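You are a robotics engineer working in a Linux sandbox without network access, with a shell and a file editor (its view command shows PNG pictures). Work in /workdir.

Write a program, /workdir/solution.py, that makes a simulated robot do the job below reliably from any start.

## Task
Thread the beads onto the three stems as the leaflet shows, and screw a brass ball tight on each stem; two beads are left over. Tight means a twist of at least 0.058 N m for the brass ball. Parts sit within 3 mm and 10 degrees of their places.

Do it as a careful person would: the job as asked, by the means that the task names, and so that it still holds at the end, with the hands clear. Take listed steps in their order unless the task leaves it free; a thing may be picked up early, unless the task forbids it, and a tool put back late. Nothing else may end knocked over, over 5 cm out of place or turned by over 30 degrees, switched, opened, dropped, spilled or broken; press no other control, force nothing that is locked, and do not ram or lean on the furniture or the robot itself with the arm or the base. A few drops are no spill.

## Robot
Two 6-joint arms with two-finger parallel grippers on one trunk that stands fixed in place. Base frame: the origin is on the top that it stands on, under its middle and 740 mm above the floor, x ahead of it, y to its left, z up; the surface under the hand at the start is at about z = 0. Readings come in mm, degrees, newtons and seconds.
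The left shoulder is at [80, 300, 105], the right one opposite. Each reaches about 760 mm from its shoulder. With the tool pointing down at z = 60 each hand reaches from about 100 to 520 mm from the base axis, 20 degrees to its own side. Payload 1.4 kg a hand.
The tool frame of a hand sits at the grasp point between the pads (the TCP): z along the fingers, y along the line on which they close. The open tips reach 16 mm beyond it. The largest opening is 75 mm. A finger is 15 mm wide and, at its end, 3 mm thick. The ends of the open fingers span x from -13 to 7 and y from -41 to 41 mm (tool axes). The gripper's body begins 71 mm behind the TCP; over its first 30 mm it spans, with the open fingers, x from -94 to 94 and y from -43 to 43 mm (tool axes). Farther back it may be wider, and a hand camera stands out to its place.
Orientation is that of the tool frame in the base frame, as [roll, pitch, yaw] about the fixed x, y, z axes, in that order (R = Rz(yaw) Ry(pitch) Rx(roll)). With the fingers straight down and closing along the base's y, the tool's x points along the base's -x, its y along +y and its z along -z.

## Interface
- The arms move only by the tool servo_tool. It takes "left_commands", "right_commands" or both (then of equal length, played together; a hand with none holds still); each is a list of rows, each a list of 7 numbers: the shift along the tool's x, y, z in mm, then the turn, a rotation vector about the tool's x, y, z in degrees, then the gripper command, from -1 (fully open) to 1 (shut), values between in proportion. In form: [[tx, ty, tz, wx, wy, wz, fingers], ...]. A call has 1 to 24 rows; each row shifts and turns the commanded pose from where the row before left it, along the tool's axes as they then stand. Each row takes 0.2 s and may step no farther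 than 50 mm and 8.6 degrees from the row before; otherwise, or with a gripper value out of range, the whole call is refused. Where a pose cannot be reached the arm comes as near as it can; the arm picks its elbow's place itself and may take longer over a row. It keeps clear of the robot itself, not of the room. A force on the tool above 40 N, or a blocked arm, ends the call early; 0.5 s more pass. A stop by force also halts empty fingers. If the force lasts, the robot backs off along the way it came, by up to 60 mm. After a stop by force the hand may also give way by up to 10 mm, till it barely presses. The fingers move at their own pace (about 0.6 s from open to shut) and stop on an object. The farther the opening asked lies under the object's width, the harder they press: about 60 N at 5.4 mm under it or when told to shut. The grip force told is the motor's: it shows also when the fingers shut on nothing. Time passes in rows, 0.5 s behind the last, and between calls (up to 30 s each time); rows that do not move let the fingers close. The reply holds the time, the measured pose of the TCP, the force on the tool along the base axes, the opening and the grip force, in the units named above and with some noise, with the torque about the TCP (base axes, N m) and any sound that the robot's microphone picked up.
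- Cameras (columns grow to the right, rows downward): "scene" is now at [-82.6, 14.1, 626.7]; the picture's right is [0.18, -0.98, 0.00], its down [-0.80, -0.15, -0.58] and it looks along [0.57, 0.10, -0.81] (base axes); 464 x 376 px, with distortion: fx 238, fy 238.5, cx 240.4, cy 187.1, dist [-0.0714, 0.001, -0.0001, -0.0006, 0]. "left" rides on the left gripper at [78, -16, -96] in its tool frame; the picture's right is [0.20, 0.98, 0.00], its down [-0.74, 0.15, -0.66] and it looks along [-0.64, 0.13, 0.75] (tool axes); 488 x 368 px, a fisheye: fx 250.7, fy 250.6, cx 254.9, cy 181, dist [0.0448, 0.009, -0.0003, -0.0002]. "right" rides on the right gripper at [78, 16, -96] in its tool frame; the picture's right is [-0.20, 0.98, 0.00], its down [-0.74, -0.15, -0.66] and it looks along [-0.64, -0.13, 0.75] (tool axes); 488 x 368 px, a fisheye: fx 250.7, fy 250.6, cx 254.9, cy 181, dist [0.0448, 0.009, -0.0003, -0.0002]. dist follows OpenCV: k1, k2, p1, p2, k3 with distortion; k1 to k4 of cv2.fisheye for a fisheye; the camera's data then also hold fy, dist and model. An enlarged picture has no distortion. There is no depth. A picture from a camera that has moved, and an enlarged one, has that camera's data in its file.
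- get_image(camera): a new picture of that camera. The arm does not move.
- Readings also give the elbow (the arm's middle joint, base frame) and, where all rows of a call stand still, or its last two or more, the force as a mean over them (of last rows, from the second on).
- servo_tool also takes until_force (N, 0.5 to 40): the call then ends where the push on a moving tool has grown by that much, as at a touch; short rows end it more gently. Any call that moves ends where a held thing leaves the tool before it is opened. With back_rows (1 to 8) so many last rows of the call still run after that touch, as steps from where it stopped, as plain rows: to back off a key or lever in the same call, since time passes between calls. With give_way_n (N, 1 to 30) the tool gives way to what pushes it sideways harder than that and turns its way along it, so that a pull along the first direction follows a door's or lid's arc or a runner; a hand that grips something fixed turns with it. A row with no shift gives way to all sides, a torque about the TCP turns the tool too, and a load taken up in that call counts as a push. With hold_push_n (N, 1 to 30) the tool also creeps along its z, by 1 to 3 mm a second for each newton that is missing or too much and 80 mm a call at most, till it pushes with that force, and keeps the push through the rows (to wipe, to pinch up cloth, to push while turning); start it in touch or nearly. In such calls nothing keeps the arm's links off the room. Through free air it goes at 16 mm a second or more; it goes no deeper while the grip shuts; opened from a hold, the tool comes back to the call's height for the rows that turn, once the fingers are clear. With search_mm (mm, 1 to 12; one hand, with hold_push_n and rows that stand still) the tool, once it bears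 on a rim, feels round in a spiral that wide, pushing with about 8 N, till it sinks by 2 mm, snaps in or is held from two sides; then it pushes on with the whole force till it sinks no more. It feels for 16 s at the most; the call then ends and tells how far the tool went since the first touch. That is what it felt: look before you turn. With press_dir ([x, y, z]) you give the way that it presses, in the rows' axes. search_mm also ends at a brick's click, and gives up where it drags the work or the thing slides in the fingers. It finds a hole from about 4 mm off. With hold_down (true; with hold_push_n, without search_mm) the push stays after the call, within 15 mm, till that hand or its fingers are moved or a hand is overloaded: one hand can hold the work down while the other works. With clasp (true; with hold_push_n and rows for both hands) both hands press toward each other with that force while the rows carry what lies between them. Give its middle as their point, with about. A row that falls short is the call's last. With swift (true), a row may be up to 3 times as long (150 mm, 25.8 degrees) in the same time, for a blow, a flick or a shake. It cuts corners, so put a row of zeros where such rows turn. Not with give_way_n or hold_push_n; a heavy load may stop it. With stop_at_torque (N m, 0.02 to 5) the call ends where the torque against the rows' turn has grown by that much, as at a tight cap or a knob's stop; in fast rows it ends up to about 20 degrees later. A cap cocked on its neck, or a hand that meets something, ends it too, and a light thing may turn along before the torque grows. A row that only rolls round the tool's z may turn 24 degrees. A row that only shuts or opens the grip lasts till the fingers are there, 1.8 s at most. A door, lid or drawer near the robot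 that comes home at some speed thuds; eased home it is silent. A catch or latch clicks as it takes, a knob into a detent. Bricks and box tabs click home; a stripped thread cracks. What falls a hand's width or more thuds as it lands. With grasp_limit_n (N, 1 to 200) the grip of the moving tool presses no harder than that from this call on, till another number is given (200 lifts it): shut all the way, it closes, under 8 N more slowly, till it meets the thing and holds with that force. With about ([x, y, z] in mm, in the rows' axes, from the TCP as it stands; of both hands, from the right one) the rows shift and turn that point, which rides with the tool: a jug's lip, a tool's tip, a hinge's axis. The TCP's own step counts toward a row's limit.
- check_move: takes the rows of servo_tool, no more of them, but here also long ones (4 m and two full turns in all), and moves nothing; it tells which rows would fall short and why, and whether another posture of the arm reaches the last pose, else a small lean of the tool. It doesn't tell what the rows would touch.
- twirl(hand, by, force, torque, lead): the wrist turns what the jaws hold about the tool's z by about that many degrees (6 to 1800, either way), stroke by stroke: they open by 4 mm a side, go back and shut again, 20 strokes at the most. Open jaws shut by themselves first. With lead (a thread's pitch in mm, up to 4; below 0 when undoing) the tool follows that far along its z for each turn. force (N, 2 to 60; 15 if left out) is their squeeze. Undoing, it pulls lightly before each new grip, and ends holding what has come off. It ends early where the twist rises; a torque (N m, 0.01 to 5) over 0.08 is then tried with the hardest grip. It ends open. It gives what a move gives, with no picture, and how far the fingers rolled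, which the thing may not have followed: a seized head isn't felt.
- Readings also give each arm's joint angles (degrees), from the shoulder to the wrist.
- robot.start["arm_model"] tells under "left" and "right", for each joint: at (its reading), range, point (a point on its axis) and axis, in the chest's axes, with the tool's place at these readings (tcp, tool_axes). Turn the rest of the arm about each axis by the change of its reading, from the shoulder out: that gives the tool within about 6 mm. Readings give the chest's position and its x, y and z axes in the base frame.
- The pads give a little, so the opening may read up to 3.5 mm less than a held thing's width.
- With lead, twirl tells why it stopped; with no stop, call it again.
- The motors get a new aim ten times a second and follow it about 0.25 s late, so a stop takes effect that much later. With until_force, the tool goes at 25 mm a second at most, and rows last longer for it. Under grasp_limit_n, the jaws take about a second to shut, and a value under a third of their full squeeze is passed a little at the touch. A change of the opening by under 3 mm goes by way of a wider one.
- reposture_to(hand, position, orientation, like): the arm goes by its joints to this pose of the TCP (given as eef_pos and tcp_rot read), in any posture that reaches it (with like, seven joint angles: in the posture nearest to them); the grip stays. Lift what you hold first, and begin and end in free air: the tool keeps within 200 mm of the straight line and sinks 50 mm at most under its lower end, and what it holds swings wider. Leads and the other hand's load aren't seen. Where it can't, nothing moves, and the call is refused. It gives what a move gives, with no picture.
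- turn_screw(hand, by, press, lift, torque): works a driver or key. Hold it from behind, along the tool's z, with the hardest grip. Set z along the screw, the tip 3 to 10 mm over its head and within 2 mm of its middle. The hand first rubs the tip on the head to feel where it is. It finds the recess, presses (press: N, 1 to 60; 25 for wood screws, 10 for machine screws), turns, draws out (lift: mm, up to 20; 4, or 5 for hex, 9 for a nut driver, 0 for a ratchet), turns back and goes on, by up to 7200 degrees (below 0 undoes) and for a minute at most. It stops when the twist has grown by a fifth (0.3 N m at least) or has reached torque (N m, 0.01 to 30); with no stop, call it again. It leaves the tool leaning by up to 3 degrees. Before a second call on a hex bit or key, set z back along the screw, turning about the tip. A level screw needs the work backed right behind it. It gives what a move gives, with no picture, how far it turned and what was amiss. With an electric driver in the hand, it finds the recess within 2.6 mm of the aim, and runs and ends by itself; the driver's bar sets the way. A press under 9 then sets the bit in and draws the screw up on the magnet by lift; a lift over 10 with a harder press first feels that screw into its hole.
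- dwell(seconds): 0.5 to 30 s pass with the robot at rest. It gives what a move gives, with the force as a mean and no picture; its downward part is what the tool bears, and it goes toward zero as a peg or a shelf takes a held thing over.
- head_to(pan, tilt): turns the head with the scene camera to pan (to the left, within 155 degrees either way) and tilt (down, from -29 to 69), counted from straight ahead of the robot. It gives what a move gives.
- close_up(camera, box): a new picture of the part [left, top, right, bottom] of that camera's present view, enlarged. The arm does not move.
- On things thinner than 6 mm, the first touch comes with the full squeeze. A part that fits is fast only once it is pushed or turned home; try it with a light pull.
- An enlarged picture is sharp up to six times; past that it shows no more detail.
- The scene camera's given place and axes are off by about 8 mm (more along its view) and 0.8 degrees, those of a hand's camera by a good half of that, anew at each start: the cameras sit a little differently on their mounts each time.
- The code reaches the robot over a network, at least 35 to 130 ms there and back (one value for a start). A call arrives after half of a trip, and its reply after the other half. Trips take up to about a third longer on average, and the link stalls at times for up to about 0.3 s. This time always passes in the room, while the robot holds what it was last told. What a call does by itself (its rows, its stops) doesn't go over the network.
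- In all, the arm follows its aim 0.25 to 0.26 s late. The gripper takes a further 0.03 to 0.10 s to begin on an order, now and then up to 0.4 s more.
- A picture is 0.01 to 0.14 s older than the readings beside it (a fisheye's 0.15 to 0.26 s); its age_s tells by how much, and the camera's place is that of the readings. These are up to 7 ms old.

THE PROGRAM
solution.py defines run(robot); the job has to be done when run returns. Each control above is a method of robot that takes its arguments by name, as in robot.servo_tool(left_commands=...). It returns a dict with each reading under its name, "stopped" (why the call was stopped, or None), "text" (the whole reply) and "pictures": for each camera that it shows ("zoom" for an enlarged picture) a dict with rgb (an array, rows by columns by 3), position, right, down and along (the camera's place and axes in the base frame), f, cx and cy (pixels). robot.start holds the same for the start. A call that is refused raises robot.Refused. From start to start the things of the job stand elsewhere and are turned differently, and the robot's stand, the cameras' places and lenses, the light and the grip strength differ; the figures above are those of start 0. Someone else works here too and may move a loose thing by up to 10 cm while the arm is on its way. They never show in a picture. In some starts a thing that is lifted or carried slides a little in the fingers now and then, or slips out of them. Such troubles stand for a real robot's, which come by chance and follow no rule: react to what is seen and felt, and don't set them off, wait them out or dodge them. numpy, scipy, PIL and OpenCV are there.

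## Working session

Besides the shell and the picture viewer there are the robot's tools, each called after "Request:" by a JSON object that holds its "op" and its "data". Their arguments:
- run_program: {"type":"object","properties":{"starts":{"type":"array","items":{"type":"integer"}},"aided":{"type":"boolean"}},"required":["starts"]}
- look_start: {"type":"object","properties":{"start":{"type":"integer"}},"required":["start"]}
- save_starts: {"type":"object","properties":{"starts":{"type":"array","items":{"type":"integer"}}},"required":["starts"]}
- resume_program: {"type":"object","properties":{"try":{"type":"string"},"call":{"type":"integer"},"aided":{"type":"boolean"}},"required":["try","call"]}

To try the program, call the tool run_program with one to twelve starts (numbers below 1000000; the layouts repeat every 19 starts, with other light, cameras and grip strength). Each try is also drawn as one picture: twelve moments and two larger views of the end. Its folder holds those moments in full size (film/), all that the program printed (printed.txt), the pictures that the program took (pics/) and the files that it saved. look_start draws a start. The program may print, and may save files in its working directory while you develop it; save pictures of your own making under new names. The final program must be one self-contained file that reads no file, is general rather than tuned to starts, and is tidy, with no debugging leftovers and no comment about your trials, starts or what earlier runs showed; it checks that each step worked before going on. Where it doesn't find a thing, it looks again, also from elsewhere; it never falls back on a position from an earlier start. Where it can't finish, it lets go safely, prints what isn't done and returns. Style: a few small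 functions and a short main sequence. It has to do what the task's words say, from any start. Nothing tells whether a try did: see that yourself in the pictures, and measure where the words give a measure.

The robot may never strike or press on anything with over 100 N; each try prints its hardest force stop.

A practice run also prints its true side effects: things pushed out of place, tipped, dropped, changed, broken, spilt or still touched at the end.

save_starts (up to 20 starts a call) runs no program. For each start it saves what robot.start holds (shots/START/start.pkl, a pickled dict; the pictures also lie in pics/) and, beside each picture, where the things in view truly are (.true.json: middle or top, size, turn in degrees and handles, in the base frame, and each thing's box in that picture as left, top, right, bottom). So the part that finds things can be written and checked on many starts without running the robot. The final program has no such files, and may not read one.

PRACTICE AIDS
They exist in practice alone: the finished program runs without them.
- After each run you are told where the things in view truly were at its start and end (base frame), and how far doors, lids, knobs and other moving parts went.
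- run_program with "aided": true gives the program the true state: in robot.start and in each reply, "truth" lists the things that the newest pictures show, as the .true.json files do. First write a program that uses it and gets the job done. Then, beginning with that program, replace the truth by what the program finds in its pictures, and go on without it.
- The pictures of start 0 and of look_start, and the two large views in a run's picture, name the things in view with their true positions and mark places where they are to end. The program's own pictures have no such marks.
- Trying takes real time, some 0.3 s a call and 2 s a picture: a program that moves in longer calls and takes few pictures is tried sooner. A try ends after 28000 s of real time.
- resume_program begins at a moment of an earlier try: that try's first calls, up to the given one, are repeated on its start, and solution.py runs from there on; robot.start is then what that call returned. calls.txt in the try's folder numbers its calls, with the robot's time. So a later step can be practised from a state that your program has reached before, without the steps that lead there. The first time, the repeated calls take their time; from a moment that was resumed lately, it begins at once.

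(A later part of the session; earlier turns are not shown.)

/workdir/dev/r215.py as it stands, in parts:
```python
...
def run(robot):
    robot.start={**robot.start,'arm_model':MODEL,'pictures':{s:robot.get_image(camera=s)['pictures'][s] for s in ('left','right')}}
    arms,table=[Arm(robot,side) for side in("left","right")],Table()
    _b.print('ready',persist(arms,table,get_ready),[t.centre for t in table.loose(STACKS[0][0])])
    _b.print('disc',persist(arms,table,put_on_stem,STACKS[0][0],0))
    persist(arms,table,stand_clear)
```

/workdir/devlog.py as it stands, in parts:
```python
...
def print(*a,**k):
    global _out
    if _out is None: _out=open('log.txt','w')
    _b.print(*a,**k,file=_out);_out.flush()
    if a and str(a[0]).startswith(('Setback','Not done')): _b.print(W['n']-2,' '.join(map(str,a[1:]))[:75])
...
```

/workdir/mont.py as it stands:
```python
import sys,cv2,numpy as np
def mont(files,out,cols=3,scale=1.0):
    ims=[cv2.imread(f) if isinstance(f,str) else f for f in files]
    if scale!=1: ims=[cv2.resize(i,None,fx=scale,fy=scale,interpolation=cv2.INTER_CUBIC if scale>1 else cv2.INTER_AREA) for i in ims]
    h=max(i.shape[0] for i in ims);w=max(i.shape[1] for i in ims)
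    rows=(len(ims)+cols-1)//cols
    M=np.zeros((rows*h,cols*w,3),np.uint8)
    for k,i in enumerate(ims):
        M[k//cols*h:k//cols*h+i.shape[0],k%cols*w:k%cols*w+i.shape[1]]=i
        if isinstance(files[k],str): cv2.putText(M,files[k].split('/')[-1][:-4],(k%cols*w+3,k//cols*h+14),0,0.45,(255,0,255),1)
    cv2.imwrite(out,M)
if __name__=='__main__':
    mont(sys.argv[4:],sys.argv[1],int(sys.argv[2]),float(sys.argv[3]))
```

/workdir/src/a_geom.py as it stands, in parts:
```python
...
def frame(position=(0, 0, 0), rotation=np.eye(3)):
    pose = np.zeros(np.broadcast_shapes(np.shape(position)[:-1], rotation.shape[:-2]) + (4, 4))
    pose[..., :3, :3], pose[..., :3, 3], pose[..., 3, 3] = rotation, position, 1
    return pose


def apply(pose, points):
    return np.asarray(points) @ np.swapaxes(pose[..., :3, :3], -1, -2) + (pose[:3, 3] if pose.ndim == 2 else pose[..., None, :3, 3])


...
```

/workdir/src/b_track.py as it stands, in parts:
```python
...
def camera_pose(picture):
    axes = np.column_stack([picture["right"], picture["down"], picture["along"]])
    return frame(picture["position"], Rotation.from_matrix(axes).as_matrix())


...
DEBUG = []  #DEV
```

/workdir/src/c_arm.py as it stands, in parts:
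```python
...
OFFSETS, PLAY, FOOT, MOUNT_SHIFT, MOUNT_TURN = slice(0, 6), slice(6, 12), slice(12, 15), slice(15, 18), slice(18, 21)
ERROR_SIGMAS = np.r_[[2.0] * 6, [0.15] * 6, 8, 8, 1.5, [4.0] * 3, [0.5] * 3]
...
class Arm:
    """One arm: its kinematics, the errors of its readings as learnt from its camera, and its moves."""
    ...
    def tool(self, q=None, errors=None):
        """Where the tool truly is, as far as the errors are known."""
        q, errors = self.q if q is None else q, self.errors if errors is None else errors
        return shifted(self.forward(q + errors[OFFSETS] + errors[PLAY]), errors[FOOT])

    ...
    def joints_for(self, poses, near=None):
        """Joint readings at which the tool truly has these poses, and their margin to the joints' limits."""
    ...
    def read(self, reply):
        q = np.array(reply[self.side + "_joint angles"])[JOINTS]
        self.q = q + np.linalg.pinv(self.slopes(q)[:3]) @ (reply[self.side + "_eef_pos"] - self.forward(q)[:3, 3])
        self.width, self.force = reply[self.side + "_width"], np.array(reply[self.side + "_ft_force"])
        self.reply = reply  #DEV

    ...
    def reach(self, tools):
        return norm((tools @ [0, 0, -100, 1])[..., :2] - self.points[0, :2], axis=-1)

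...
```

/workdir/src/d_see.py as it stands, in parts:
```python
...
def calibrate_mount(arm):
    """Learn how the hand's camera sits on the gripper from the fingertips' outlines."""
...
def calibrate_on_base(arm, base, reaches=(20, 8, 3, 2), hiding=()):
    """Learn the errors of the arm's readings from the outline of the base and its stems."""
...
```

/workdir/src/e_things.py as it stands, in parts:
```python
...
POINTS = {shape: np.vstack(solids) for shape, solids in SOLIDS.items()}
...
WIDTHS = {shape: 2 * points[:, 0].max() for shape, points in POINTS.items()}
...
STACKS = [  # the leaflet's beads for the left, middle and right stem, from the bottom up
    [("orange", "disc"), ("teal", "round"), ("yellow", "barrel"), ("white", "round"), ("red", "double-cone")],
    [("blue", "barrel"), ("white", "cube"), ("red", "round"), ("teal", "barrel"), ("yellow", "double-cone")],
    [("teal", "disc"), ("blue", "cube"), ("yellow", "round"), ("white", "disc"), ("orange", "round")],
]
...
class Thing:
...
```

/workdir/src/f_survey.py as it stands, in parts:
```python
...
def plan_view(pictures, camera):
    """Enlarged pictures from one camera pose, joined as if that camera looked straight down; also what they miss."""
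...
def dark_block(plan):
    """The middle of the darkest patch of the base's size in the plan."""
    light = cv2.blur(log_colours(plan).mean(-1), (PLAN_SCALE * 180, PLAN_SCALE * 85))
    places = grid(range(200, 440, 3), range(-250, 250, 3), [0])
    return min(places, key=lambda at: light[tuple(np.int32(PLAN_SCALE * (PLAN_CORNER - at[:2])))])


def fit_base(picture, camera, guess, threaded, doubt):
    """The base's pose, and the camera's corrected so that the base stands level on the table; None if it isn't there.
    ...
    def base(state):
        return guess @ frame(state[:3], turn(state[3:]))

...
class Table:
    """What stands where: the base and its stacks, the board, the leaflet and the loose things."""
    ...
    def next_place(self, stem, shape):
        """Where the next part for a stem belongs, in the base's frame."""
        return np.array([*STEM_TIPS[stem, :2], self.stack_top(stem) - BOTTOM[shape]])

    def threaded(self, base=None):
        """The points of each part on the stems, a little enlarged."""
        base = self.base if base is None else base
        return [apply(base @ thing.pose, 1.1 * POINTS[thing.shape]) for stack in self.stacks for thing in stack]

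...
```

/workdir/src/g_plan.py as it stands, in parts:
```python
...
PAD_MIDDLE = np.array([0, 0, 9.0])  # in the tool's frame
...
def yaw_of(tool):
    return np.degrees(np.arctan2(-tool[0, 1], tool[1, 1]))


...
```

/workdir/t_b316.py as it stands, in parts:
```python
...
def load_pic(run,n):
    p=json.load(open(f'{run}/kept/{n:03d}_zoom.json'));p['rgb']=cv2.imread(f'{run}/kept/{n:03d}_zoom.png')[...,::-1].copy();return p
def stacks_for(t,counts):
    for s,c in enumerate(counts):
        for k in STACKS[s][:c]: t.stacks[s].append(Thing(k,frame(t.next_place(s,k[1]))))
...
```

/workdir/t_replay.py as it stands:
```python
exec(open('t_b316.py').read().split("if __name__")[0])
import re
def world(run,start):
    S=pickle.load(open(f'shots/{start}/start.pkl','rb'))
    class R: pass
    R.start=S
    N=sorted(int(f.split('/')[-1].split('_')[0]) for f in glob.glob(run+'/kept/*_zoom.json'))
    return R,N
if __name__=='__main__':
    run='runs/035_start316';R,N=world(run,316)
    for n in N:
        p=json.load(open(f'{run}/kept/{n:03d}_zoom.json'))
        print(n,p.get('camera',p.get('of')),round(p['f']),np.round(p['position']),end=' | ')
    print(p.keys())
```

```bash
cd /workdir && export OMP_NUM_THREADS=1 OPENBLAS_NUM_THREADS=1 && cat > t_rp316.py <<'E'
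exec(open('t_replay.py').read().split("if __name__=='__main__':\n    run=")[0])
run='runs/035_start316';R,N=world(run,316)
cur={}
R.close_up=lambda **k:{'pictures':{'zoom':cur['p']}}
arms=[Arm(R,s) for s in('left','right')];t=Table()
p=load_pic(run,17);eye=camera_pose(p)
t.base,t.eye=fit_base(p,eye,frame([320,-45,0]),[],True);print(t.base[:3,3])
def put(arm,n):
    cur['p']=load_pic(run,n);tool=camera_pose(cur['p'])@inv(arm.nominal_mount)
    e=arm.errors;arm.errors=0*e;arm.q=arm.joints_for(tool)[0];arm.errors=e
_track=track
def track(*a,**k):
    r=_track(*a,**k);cur['found']=r[2];cur['r']=r;return r
for arm,ns in zip(arms,((24,26,31,34,38,42),(52,54,59,62,66,70))):
    for i,n in enumerate(ns):
        put(arm,n)
        if i<2: arm.width=(70,50)[i];ok=calibrate_mount(arm)
        else: ok=calibrate_on_base(arm,t.base,(20,8,3,2) if i>2 else (70,25,8,3,2))
        print(n,ok,cur['found'])
    print(arm.errors)
order=[(k,s) for s in range(3) for k in STACKS[s]]
pairs=[(0,95,97),(1,140,142),(1,174,176),(1,211,213),(0,246,248),(1,279,282),(0,309,311),(0,345,347),(1,374,376),(0,407,409),(1,440,442),(0,473,475),(1,503,505),(1,531,533)]
def sight(arm,n,kind,reaches):
    put(arm,n);arm.width=WIDTHS[kind[1]]
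    hiding=t.threaded()+[apply(arm.tool()@frame(PAD_MIDDLE),1.15*POINTS[kind[1]])]
    before=arm.tool();ok=calibrate_on_base(arm,t.base,reaches,hiding);print(n,arm.side,ok,cur['found'],(arm.tool(errors=cur['r'][0])-before)[:3,3],'yaw',round(yaw_of(before)));return ok
for (kind,s),(side,*ns) in zip(order,pairs):
    for n in ns: sight(arms[side],n,kind,(16,8,3,2))
    t.stacks[s].append(Thing(kind,frame(t.next_place(s,kind[1]))))
print(arms[0].errors)
pickle.dump((arms[0].errors,arms[0].spread,t.base),open('r316.pkl','wb'))
ims=[]
for n0 in (617,670,722):
  for n,reaches in zip((n0,n0+1,n0+2),((16, 8, 3, 2), (6, 3, 2), (30, 12, 6, 3, 2))):
    e,s=arms[0].errors,arms[0].spread
    sight(arms[0],n,order[14][0],reaches);arms[0].errors,arms[0].spread=e,s
    im=cur['p']['rgb'][...,::-1].copy()
    for u,g in zip(*DEBUG): cv2.circle(im,tuple(np.round(u*16).astype(int)),16,(0,255,0) if g else (0,0,255),-1,cv2.LINE_AA,4)
    ims.append(im)
mont(ims[:3],'v/a.png',3,1.3)
E
python3 t_rp316.py
```

```text
   fit 1 scene base [1.   0.9  0.89 0.82] [-0.99  1.73 -5.91  0.04 -0.62 -0.47]
[319.01 -43.27   0.  ]
   fit 2 mount [0.83 1.  ] [-4.92  4.1   4.41 -0.1   0.06  0.57]
24 True [0.83 1.  ]
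   fit 3 mount [0.74 0.97] [-4.6   3.75  4.11 -0.25 -0.08  0.59]
26 True [0.74 0.97]
   fit 4 base [1.   0.92 0.83  nan] [ 5.56  4.92 -4.41]
31 True [1.   0.92 0.83  nan]
   fit 5 base [0.88 0.81 0.78 0.82] [ 1.69 -3.65  2.11]
34 True [0.88 0.81 0.78 0.82]
   fit 6 base [0.99 1.   0.99 0.83] [ 0.81  2.3  -1.65]
38 True [0.99 1.   0.99 0.83]
   fit 7 base [0.98 0.92 0.91 0.82] [-1.23 -0.72  0.23]
42 True [0.98 0.92 0.91 0.82]
[ 0.67  0.33 -0.26  1.29 -0.43  1.06  0.08  0.01  0.05  0.04  0.17 -0.06 12.58  4.37 -1.36 -4.53  3.51  4.41 -0.33 -0.04  0.57]
   fit 8 mount [0.94 0.97] [ 0.48 -2.27  1.06  0.3   0.31  0.35]
52 True [0.94 0.97]
   fit 9 mount [0.95 0.95] [ 0.06 -2.29  0.76  0.28  0.48  0.31]
54 True [0.95 0.95]
   fit 10 base [0.97 0.84 0.87 0.88] [ 1.78  5.32 -0.35]
59 True [0.97 0.84 0.87 0.88]
   fit 11 base [0.9  0.91 0.85 0.78] [-0.41  2.76  3.43]
62 True [0.9  0.91 0.85 0.78]
   fit 12 base [0.99 0.97 0.91 0.93] [ 0.71 -1.44 -2.28]
66 True [0.99 0.97 0.91 0.93]
   fit 13 base [0.97 0.9  0.92 0.91] [-1.67  0.95  0.4 ]
70 True [0.97 0.9  0.92 0.91]
[-0.87  0.2  -0.25 -0.19 -1.35 -2.93  0.17  0.02  0.06  0.08  0.19 -0.03 -1.61  6.06 -0.37  0.52 -2.59  0.96  0.15  0.32  0.32]
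   fit 14 base [0.99 0.88 0.87 0.83] [0.8  1.72 0.45]
95 left True [0.99 0.88 0.87 0.83] [0.8  1.72 0.45] yaw -21
   fit 15 base [1.   0.88 0.91 0.87] [-1.27 -0.54 -0.45]
97 left True [1.   0.88 0.91 0.87] [-1.27 -0.54 -0.45] yaw -20
   fit 16 base [0.83 0.79 0.89 0.88] [ 1.13 -2.35 -1.49]
140 right True [0.83 0.79 0.89 0.88] [ 1.13 -2.35 -1.49] yaw -20
   fit 17 base [0.84 0.76 0.89 0.86] [ 0.4  -0.34 -0.12]
142 right True [0.84 0.76 0.89 0.86] [ 0.4  -0.34 -0.12] yaw -20
   fit 18 base [0.99 0.82 0.94 0.86] [-1.4   1.92  0.16]
174 right True [0.99 0.82 0.94 0.86] [-1.4   1.92  0.16] yaw 20
   fit 19 base [0.99 0.82 0.94 0.85] [-0.33  0.49 -0.45]
176 right True [0.99 0.82 0.94 0.85] [-0.33  0.49 -0.45] yaw 20
   fit 20 base [0.99  nan 0.95 0.88] [ 0.24 -0.37 -0.02]
211 right True [0.99  nan 0.95 0.88] [ 0.24 -0.37 -0.02] yaw 20
   fit 21 base [0.99  nan 0.99 0.86] [ 0.64 -0.48 -0.13]
213 right True [0.99  nan 0.99 0.86] [ 0.64 -0.48 -0.13] yaw 20
   fit 22 base [0.95  nan 0.91 0.8 ] [0.04 0.73 0.34]
246 left True [0.95  nan 0.91 0.8 ] [0.04 0.73 0.34] yaw -21
   fit 23 base [1.    nan 0.91 0.81] [-0.08 -0.02 -0.49]
248 left True [1.    nan 0.91 0.81] [-0.08 -0.02 -0.49] yaw -21
   fit 24 base [1.    nan 0.93 0.85] [-0.75  1.06  0.89]
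279 right True [1.    nan 0.93 0.85] [-0.75  1.06  0.89] yaw 20
   fit 25 base [0.99  nan 0.93 0.85] [-0.11  0.02 -0.21]
282 right True [0.99  nan 0.93 0.85] [-0.11  0.02 -0.21] yaw 20
   fit 26 base [0.99  nan 0.84 0.84] [ 0.   -0.17 -0.71]
309 left True [0.99  nan 0.84 0.84] [ 0.   -0.17 -0.71] yaw -1
   fit 27 base [0.99  nan 0.84 0.84] [-1.3  -0.99  0.  ]
311 left True [0.99  nan 0.84 0.84] [-1.3  -0.99  0.  ] yaw -1
   fit 28 base [0.99  nan 0.79 0.8 ] [ 0.91 -0.63 -0.25]
345 left True [0.99  nan 0.79 0.8 ] [ 0.91 -0.63 -0.25] yaw -30
   fit 29 base [0.99  nan 0.87 0.76] [ 0.23  0.24 -0.24]
347 left True [0.99  nan 0.87 0.76] [ 0.23  0.24 -0.24] yaw -30
   fit 30 base [0.99  nan 0.75 0.89] [ 1.81 -2.22  0.86]
374 right True [0.99  nan 0.75 0.89] [ 1.81 -2.22  0.86] yaw 20
   fit 31 base [0.99  nan 0.83 0.87] [-0.05  0.24 -0.26]
376 right True [0.99  nan 0.83 0.87] [-0.05  0.24 -0.26] yaw 19
   fit 32 base [0.99  nan  nan 0.8 ] [-0.76 -0.45  0.09]
407 left True [0.99  nan  nan 0.8 ] [-0.76 -0.45  0.09] yaw -31
   fit 33 base [0.99  nan  nan 0.8 ] [0.37 0.12 0.16]
409 left True [0.99  nan  nan 0.8 ] [0.37 0.12 0.16] yaw -31
   fit 34 base [1.    nan  nan 0.91] [0.38 0.04 0.63]
440 right True [1.    nan  nan 0.91] [0.38 0.04 0.63] yaw 9
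   fit 35 base [1.  nan nan 0.9] [-0.51  0.62 -0.11]
442 right True [1.  nan nan 0.9] [-0.51  0.62 -0.11] yaw 9
   fit 36 base [0.25  nan  nan 0.  ] [ 1.38 -1.44  1.99]
473 left False [0.25  nan  nan 0.  ] [ 1.38 -1.44  1.99] yaw -24
   fit 37 base [0.33  nan  nan 0.66] [-3.93  3.86 -4.25]
475 left False [0.33  nan  nan 0.66] [-3.93  3.86 -4.25] yaw -24
   fit 38 base [0.99  nan  nan 0.74] [ 0.92 -0.72  0.03]
503 right True [0.99  nan  nan 0.74] [ 0.92 -0.72  0.03] yaw 19
   fit 39 base [1.    nan  nan 0.78] [-0.07 -0.2  -0.03]
505 right True [1.    nan  nan 0.78] [-0.07 -0.2  -0.03] yaw 20
   fit 40 base [ 1. nan nan nan] [-0.74  1.05 -0.15]
531 right True [ 1. nan nan nan] [-0.74  1.05 -0.15] yaw 10
   fit 41 base [ 1. nan nan nan] [-1.    0.77  0.16]
533 right True [ 1. nan nan nan] [-1.    0.77  0.16] yaw 10
[ 0.8   0.44 -0.07  1.03 -0.33  1.    0.03  0.07  0.01  0.    0.04 -0.09 11.8   5.51 -0.59 -4.21  3.84  4.72 -0.29 -0.06  0.56]
   fit 42 base [0.65  nan  nan  nan] [0.46 0.29 0.29]
617 left False [0.65  nan  nan  nan] [0.46 0.29 0.29] yaw -61
   fit 43 base [0.66  nan  nan  nan] [0.43 0.27 0.21]
618 left False [0.66  nan  nan  nan] [0.43 0.27 0.21] yaw -61
   fit 44 base [0.42  nan  nan  nan] [2.54 0.6  0.45]
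619 left False [0.42  nan  nan  nan] [2.54 0.6  0.45] yaw -61
   fit 45 base [0.64  nan  nan  nan] [0.4  0.22 0.32]
670 left False [0.64  nan  nan  nan] [0.4  0.22 0.32] yaw -61
   fit 46 base [0.63  nan  nan  nan] [0.37 0.2  0.34]
671 left False [0.63  nan  nan  nan] [0.37 0.2  0.34] yaw -61
   fit 47 base [0.64  nan  nan  nan] [ 3.08 -0.04 -0.55]
672 left False [0.64  nan  nan  nan] [ 3.08 -0.04 -0.55] yaw -61
   fit 48 base [0.66  nan  nan  nan] [0.55 1.05 0.86]
722 left False [0.66  nan  nan  nan] [0.55 1.05 0.86] yaw -61
   fit 49 base [0.66  nan  nan  nan] [0.68 0.59 0.25]
723 left False [0.66  nan  nan  nan] [0.68 0.59 0.25] yaw -61
   fit 50 base [0.65  nan  nan  nan] [0.65 1.05 0.8 ]
724 left False [0.65  nan  nan  nan] [0.65 1.05 0.8 ] yaw -61
```

View /workdir/v/a.png

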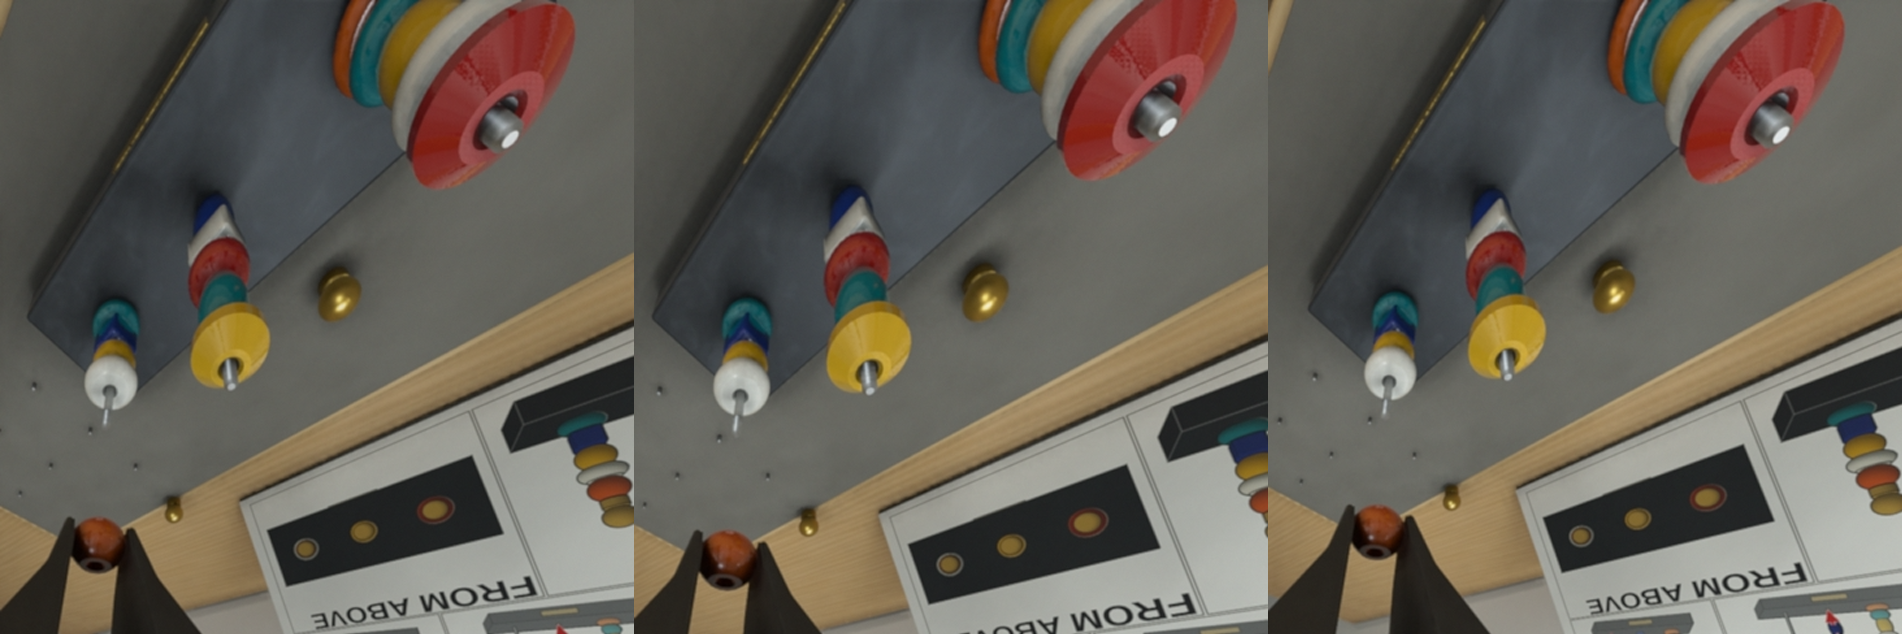

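```bash
cd /workdir && export OMP_NUM_THREADS=1 OPENBLAS_NUM_THREADS=1 && grep -n "DEBUG" src/*.py | head; cat > t_x.py <<'E'
exec(open('t_replay.py').read().split("if __name__=='__main__':\n    run=")[0])
run='runs/035_start318';R,N=world(run,318)
for a,b,c in zip(N,N[1:],N[2:]):
    P=[json.load(open(f'{run}/kept/{n:03d}_zoom.json')) for n in (a,b,c)]
    if c==a+2 and P[0]['position'][2]<500 and max(p['f'] for p in P)<600: print(a,[round(p['f']) for p in P],P[0]['position'])
E
python3 t_x.py
```

```text
src/b_track.py:130:    if DEBUG is not None: DEBUG[:] = [pixels + normals * (slopes @ change)[:, None], good]  #DEV
src/b_track.py:133:DEBUG = []  #DEV
src/d_see.py:77:    for u, g in zip(*DEBUG): cv2.circle(im, tuple(np.round(u * 16).astype(int)), 12, (0, 255, 0) if g else (0, 0, 255), -1, cv2.LINE_AA, 4)  #DEV
src/d_see.py:78:    DEBUG.clear(); SHOWN.append(tag); cv2.imwrite(f"fits/{len(SHOWN):03d}_{tag.replace(' ', '_')}.jpg", im); print("   fit", len(SHOWN), tag, *values)  #DEV
src/i_look.py:144:    DEBUG[:] = [pixels, np.ones(len(pixels))]; show(picture, tag, *values)  #DEV
876 [518, 532, 496] [253.0, -295.4, 237.5]
```

```bash
cd /workdir && export OMP_NUM_THREADS=1 OPENBLAS_NUM_THREADS=1 && ls fits | tail -5; python3 mont.py v/a.png 3 1.2 fits/042_base.jpg runs/035_start318/kept/876_zoom.png runs/035_start318/kept/878_zoom.png;  ls runs/035_start318/kept | grep png | sort -n | awk -F_ '$1>=850 && $1<=940' | tr '\n' ' '
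```

```text
046_base.jpg
047_base.jpg
048_base.jpg
049_base.jpg
050_base.jpg
855_zoom.png 863_zoom.png 869_zoom.png 871_zoom.png 872_zoom.png 876_zoom.png 877_zoom.png 878_zoom.png 882_scene.png 883_zoom.png 884_zoom.png 885_zoom.png 886_zoom.png 887_zoom.png 888_zoom.png 889_zoom.png 890_zoom.png 891_zoom.png 892_zoom.png 905_zoom.png 909_zoom.png 915_zoom.png 921_zoom.png 925_zoom.png 927_zoom.png 928_zoom.png 931_zoom.png 934_zoom.png 
```

View /workdir/v/a.png

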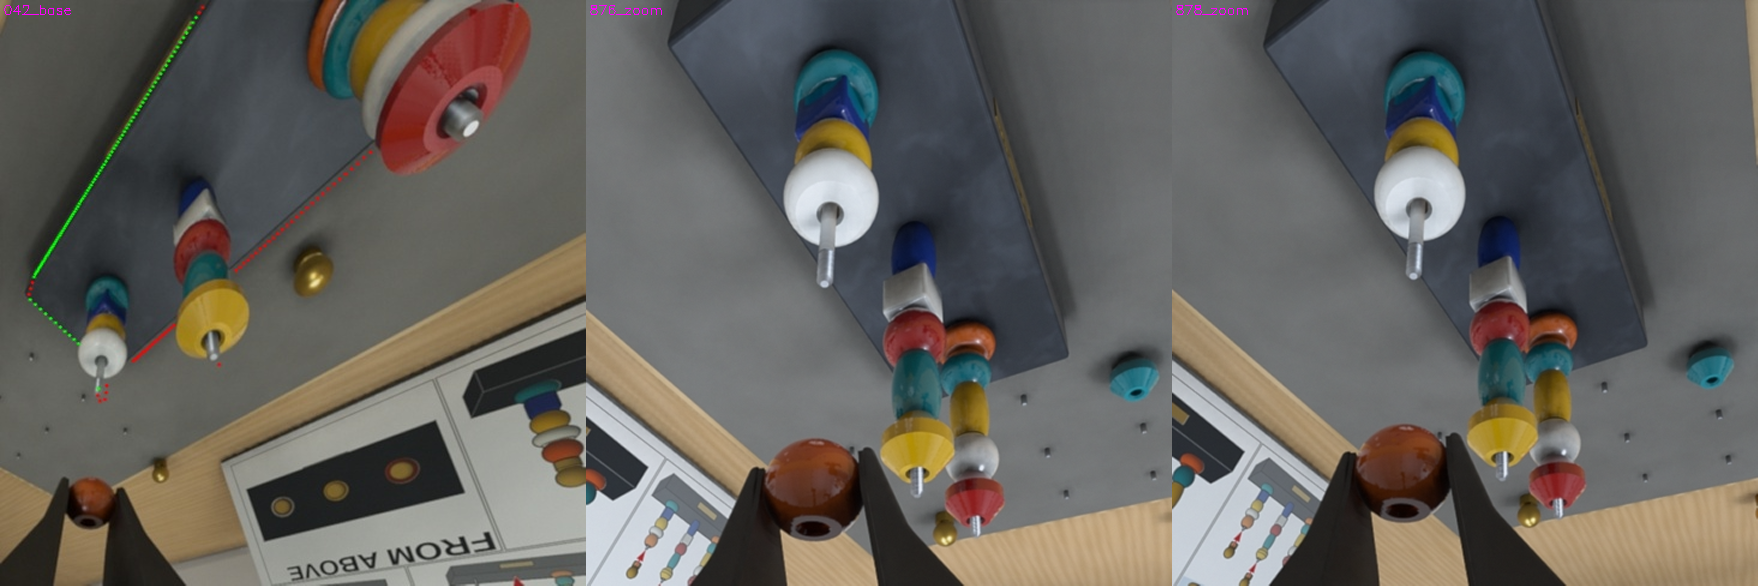

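```bash
cd /workdir && export OMP_NUM_THREADS=1 OPENBLAS_NUM_THREADS=1 && cat > t_rp.py <<'E'
exec(open('t_replay.py').read().split("if __name__=='__main__':\n    run=")[0])
import builtins
def show(*a): pass
cur={}
_track=track
def track(*a,**k):
    r=_track(*a,**k);cur['found']=r[2];cur['r']=r;return r
def put(run,arm,n):
    cur['p']=load_pic(run,n);tool=camera_pose(cur['p'])@inv(arm.nominal_mount)
    e=arm.errors;arm.errors=0*e;arm.q,m=arm.joints_for(tool);arm.errors=e;return m>-20
def replay(run,start,upto):
    R,N=world(run,start);R.close_up=lambda **k:{'pictures':{'zoom':cur['p']}}
    J={n:json.load(open(f'{run}/kept/{n:03d}_zoom.json')) for n in N}
    arms=[Arm(R,s) for s in('left','right')];t=Table()
    tiles=[load_pic(run,n) for n in N[:9]];p=load_pic(run,N[9]);eye=camera_pose(p)
    t.base,t.eye=fit_base(p,eye,frame(dark_block(plan_view(tiles,eye)[0])),[],True)
    for arm,ns in zip(arms,(N[10:16],N[16:22])):
        for i,n in enumerate(ns):
            put(run,arm,n)
            if i<2: arm.width=(70,50)[i];ok=calibrate_mount(arm)
            else: ok=calibrate_on_base(arm,t.base,(20,8,3,2) if i>2 else (70,25,8,3,2))
            assert ok
    stacks_for(t,(5,5,4))
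    for n in N[22:]:
        if n<upto and J[n]['position'][2]<500 and J[n]['f']<620:
            res=[]
            for arm in arms:
                if put(run,arm,n):
                    e,s=arm.errors,arm.spread;arm.width=20
                    if calibrate_on_base(arm,t.base,(16,8,3,2),t.threaded()+[apply(arm.tool()@frame(PAD_MIDDLE),1.15*POINTS['round'])]): res.append((cur['found'][0],arm.side,arm.errors,arm.spread))
                    arm.errors,arm.spread=e,s
            if res and max(res)[0]>0.8:
                _,side,e,s=max(res);a=arms[side=='right'];a.errors,a.spread=e,s
    return arms,t
if __name__=='__main__':
    out={}
    for start,upto in ((316,600),(318,876)):
        arms,t=replay(f'runs/035_start{start}',start,upto);out[start]=([(a.errors,a.spread) for a in arms],t.base);print(start,t.base[:3,3],[a.errors for a in arms])
    pickle.dump(out,open('rp.pkl','wb'))
E
time python3 t_rp.py
cat > t_rp2.py <<'E'
exec(open('t_rp.py').read().split("if __name__=='__main__':\n    out")[0])
out=pickle.load(open('rp.pkl','rb'));ims=[]
S0=ERROR_SIGMAS.copy()
for start,side,ns in ((316,0,(617,670,722,774,828)),(318,1,(876,877,878))):
    run=f'runs/035_start{start}';R,N=world(run,start);R.close_up=lambda **k:{'pictures':{'zoom':cur['p']}}
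    arm=Arm(R,('left','right')[side]);t=Table();t.base=out[start][1];stacks_for(t,(5,5,4))
    for n in ns:
        for k,reaches in ((1,(16,8,3,2)),(1,(30,12,6,3,2)),(3,(16,8,3,2)),(3,(30,12,6,3,2)),(6,(16,8,3,2)),(6,(30,12,6,3,2))):
            ERROR_SIGMAS[PLAY]=k*S0[PLAY]
            arm.errors,arm.spread=out[start][0][side];put(run,arm,n);arm.width=20;before=arm.tool()
            ok=calibrate_on_base(arm,t.base,reaches,t.threaded()+[apply(arm.tool()@frame(PAD_MIDDLE),1.15*POINTS['round'])])
            print(start,n,k,reaches[0],ok,cur['found'],(arm.tool(errors=cur['r'][0])-before)[:3,3],cur['r'][0][PLAY])
            if n==ns[0] and k in (1,3,6) and reaches[0]==30:
                im=cur['p']['rgb'][...,::-1].copy()
                for u,g in zip(*DEBUG): cv2.circle(im,tuple(np.round(u*16).astype(int)),16,(0,255,0) if g else (0,0,255),-1,cv2.LINE_AA,4)
                ims.append(im)
    print(arm.q,arm.reach(arm.tool()))
mont(ims,'v/a.png',3,1.2)
E
python3 t_rp2.py
```

```text
316 [318.99 -43.26   0.  ] [array([ 0.46,  0.61, -0.35,  1.14, -0.57,  0.74,  0.04,  0.07,  0.01, -0.02, -0.02, -0.07, 10.56,  5.32, -0.84, -4.31,  3.84,  4.67, -0.27, -0.04,  0.57]), array([-1.48,  0.57, -0.72,  0.09, -1.67, -3.43,  0.14, -0.08, -0.03,  0.04, -0.14, -0.02, -2.83,  6.56, -1.02,  0.49, -2.49,  1.07,  0.22,  0.37,  0.31])]
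318 [ 310.56 -137.67    0.  ] [array([ 0.72,  0.63, -0.39, -0.25,  2.17,  0.18, -0.15,  0.02, -0.01, -0.06,  0.18,  0.09, -6.33,  7.01, -0.27, -2.6 , -4.5 , -5.3 ,  0.29, -0.13,  0.31]), array([ 0.26, -0.29,  0.29,  2.48,  1.89,  0.21,  0.07, -0.03, -0.01,  0.01, -0.1 , -0.01,  5.81, 10.57, -1.52,  1.97,  2.83,  4.07, -0.07, -0.23, -0.33])]
316 617 1 16 False [0.66  nan  nan  nan] [0.05 0.25 0.62] [ 0.   -0.    0.    0.   -0.01  0.02]
316 617 1 30 False [0.66  nan  nan  nan] [0.05 0.26 0.63] [ 0.   -0.    0.    0.   -0.01  0.02]
316 617 3 16 True [0.94  nan  nan  nan] [  9.44  -8.19 -13.98] [-0.32  2.12 -0.11 -2.06  0.17  0.07]
316 617 3 30 False [0.64  nan  nan  nan] [6.77 0.65 0.41] [-0.5   0.22 -0.21 -0.54  0.41 -0.15]
316 617 6 16 True [0.93  nan  nan  nan] [  9.82  -8.3  -14.33] [-0.4   2.28 -0.22 -2.12  0.03 -0.01]
316 617 6 30 True [0.93  nan  nan  nan] [ 10.12  -8.03 -14.24] [-0.5   2.27 -0.22 -2.1  -0.13 -0.05]
316 670 1 16 False [0.64  nan  nan  nan] [-0.08 -0.03  0.47] [ 0.03  0.02 -0.   -0.02  0.    0.  ]
316 670 1 30 False [0.63  nan  nan  nan] [-0.04  0.08  0.58] [ 0.02  0.01 -0.   -0.01 -0.01  0.01]
316 670 3 16 True [0.93  nan  nan  nan] [  9.45  -8.13 -13.84] [-0.32  2.1  -0.11 -2.03  0.22  0.11]
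316 670 3 30 False [0.62  nan  nan  nan] [6.64 0.37 0.27] [-0.45  0.24 -0.21 -0.57  0.5  -0.09]
316 670 6 16 True [0.94  nan  nan  nan] [  8.09  -9.54 -14.5 ] [ 0.16  2.27 -0.19 -2.17  1.07  0.3 ]
316 670 6 30 True [0.92  nan  nan  nan] [  8.83  -9.01 -14.36] [-0.08  2.28 -0.23 -2.12  0.64  0.17]
316 722 1 16 False [0.58  nan  nan  nan] [0.28 0.42 0.31] [-0.01  0.02  0.02  0.01  0.01  0.02]
316 722 1 30 False [0.6 nan nan nan] [ 2.81  0.34 -0.17] [-0.16  0.12 -0.03 -0.17  0.1   0.04]
316 722 3 16 False [0.9  0.04  nan  nan] [  9.63  -8.78 -14.54] [-0.25  2.25 -0.15 -2.09  0.39  0.14]
316 722 3 30 False [0.9  0.04  nan  nan] [ 10.32  -7.51 -13.81] [-0.5   2.11 -0.09 -2.04 -0.    0.11]
316 722 6 16 True [0.78  nan  nan  nan] [ 10.58   0.18 -15.32] [-0.71  1.81  0.52 -1.08  0.95 -0.06]
316 722 6 30 True [0.78  nan  nan  nan] [ 10.66   0.27 -15.31] [-0.74  1.81  0.51 -1.07  0.89 -0.09]
316 774 1 16 False [0.66  nan  nan  nan] [0.27 0.42 0.23] [-0.01  0.03  0.02  0.01  0.01  0.02]
316 774 1 30 False [0.66  nan  nan  nan] [0.29 0.54 0.36] [-0.02  0.01  0.02  0.02  0.    0.02]
316 774 3 16 True [0.94  nan  nan  nan] [  9.77  -7.91 -14.2 ] [-0.35  2.14 -0.08 -2.03  0.24  0.13]
316 774 3 30 False [0.65  nan  nan  nan] [ 7.09 -0.04 -1.2 ] [-0.47  0.42 -0.17 -0.67  0.54 -0.04]
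316 774 6 16 True [0.94  nan  nan  nan] [  8.36  -9.37 -14.82] [ 0.14  2.31 -0.16 -2.16  1.12  0.34]
316 774 6 30 True [0.94  nan  nan  nan] [  8.34  -9.43 -14.84] [ 0.15  2.32 -0.18 -2.15  1.13  0.35]
316 828 1 16 False [0.62  nan  nan  nan] [-0.15  0.16  0.64] [ 0.02 -0.    0.    0.   -0.02  0.02]
316 828 1 30 False [0.63  nan  nan  nan] [-0.15  0.16  0.64] [ 0.02 -0.    0.    0.   -0.02  0.02]
316 828 3 16 True [0.88  nan  nan  nan] [  9.89  -4.2  -15.04] [-0.51  1.98  0.18 -1.53  0.41 -0.09]
316 828 3 30 True [0.95  nan  nan  nan] [  9.13  -8.63 -14.46] [-0.23  2.15 -0.09 -2.09  0.29  0.08]
316 828 6 16 True [0.95  nan  nan  nan] [  8.04  -9.7  -14.88] [ 0.15  2.29 -0.17 -2.19  0.97  0.27]
316 828 6 30 True [0.94  nan  nan  nan] [  8.07  -9.68 -14.88] [ 0.14  2.29 -0.17 -2.2   0.96  0.27]
[57.16 40.6  34.21 80.21 87.13 -2.47] 444.843273893806
318 876 1 16 False [0.59  nan  nan  nan] [-1.23 -0.07  0.54] [ 0.1  -0.13 -0.04  0.13 -0.01  0.04]
318 876 1 30 False [0.58  nan  nan  nan] [-1.22 -0.06  0.53] [ 0.1  -0.13 -0.04  0.13 -0.01  0.04]
318 876 3 16 True [0.82  nan  nan  nan] [ 1.25  3.08 -3.4 ] [ 0.4   0.39  0.46 -0.81 -0.23  0.37]
318 876 3 30 True [0.82  nan  nan  nan] [ 1.23  3.06 -3.39] [ 0.4   0.38  0.47 -0.81 -0.23  0.37]
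318 876 6 16 True [0.83  nan  nan  nan] [ 1.31  3.22 -3.69] [ 0.47  0.32  0.6  -0.97 -0.24  0.42]
318 876 6 30 True [0.83  nan  nan  nan] [ 1.3   3.2  -3.68] [ 0.47  0.31  0.6  -0.97 -0.24  0.41]
318 877 1 16 False [0.55  nan  nan  nan] [-0.84  0.54 -0.08] [ 0.12 -0.04  0.01  0.04 -0.06  0.06]
318 877 1 30 False [0.56  nan  nan  nan] [-1.3  -0.03  0.57] [ 0.1  -0.14 -0.05  0.14 -0.01  0.06]
318 877 3 16 True [0.84  nan  nan  nan] [ 0.96  2.83 -3.16] [ 0.38  0.3   0.48 -0.77 -0.23  0.32]
318 877 3 30 True [0.83  nan  nan  nan] [ 0.97  2.86 -3.17] [ 0.39  0.3   0.48 -0.77 -0.23  0.32]
318 877 6 16 True [0.86  nan  nan  nan] [ 1.07  3.02 -3.49] [ 0.45  0.24  0.62 -0.93 -0.25  0.37]
318 877 6 30 True [0.85  nan  nan  nan] [ 1.08  3.04 -3.52] [ 0.45  0.24  0.62 -0.94 -0.26  0.37]
318 878 1 16 False [0.58  nan  nan  nan] [-1.29 -0.08  0.56] [ 0.1  -0.14 -0.04  0.13 -0.03  0.05]
318 878 1 30 False [0.58  nan  nan  nan] [-1.29 -0.08  0.56] [ 0.1  -0.14 -0.04  0.13 -0.02  0.05]
318 878 3 16 True [0.82  nan  nan  nan] [ 1.2   3.15 -3.37] [ 0.41  0.39  0.45 -0.79 -0.24  0.37]
318 878 3 30 True [0.83  nan  nan  nan] [ 1.18  3.11 -3.38] [ 0.4   0.38  0.46 -0.8  -0.24  0.36]
318 878 6 16 True [0.84  nan  nan  nan] [ 1.27  3.28 -3.88] [ 0.45  0.27  0.69 -1.05 -0.3   0.38]
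318 878 6 30 True [0.84  nan  nan  nan] [ 1.25  3.26 -3.86] [ 0.45  0.26  0.69 -1.04 -0.3   0.38]
[ 19.75 -12.96 102.63  67.39  74.84 -49.03] 239.49959910997168
real	0m13.865s
user	0m12.908s
sys	0m1.099s
```

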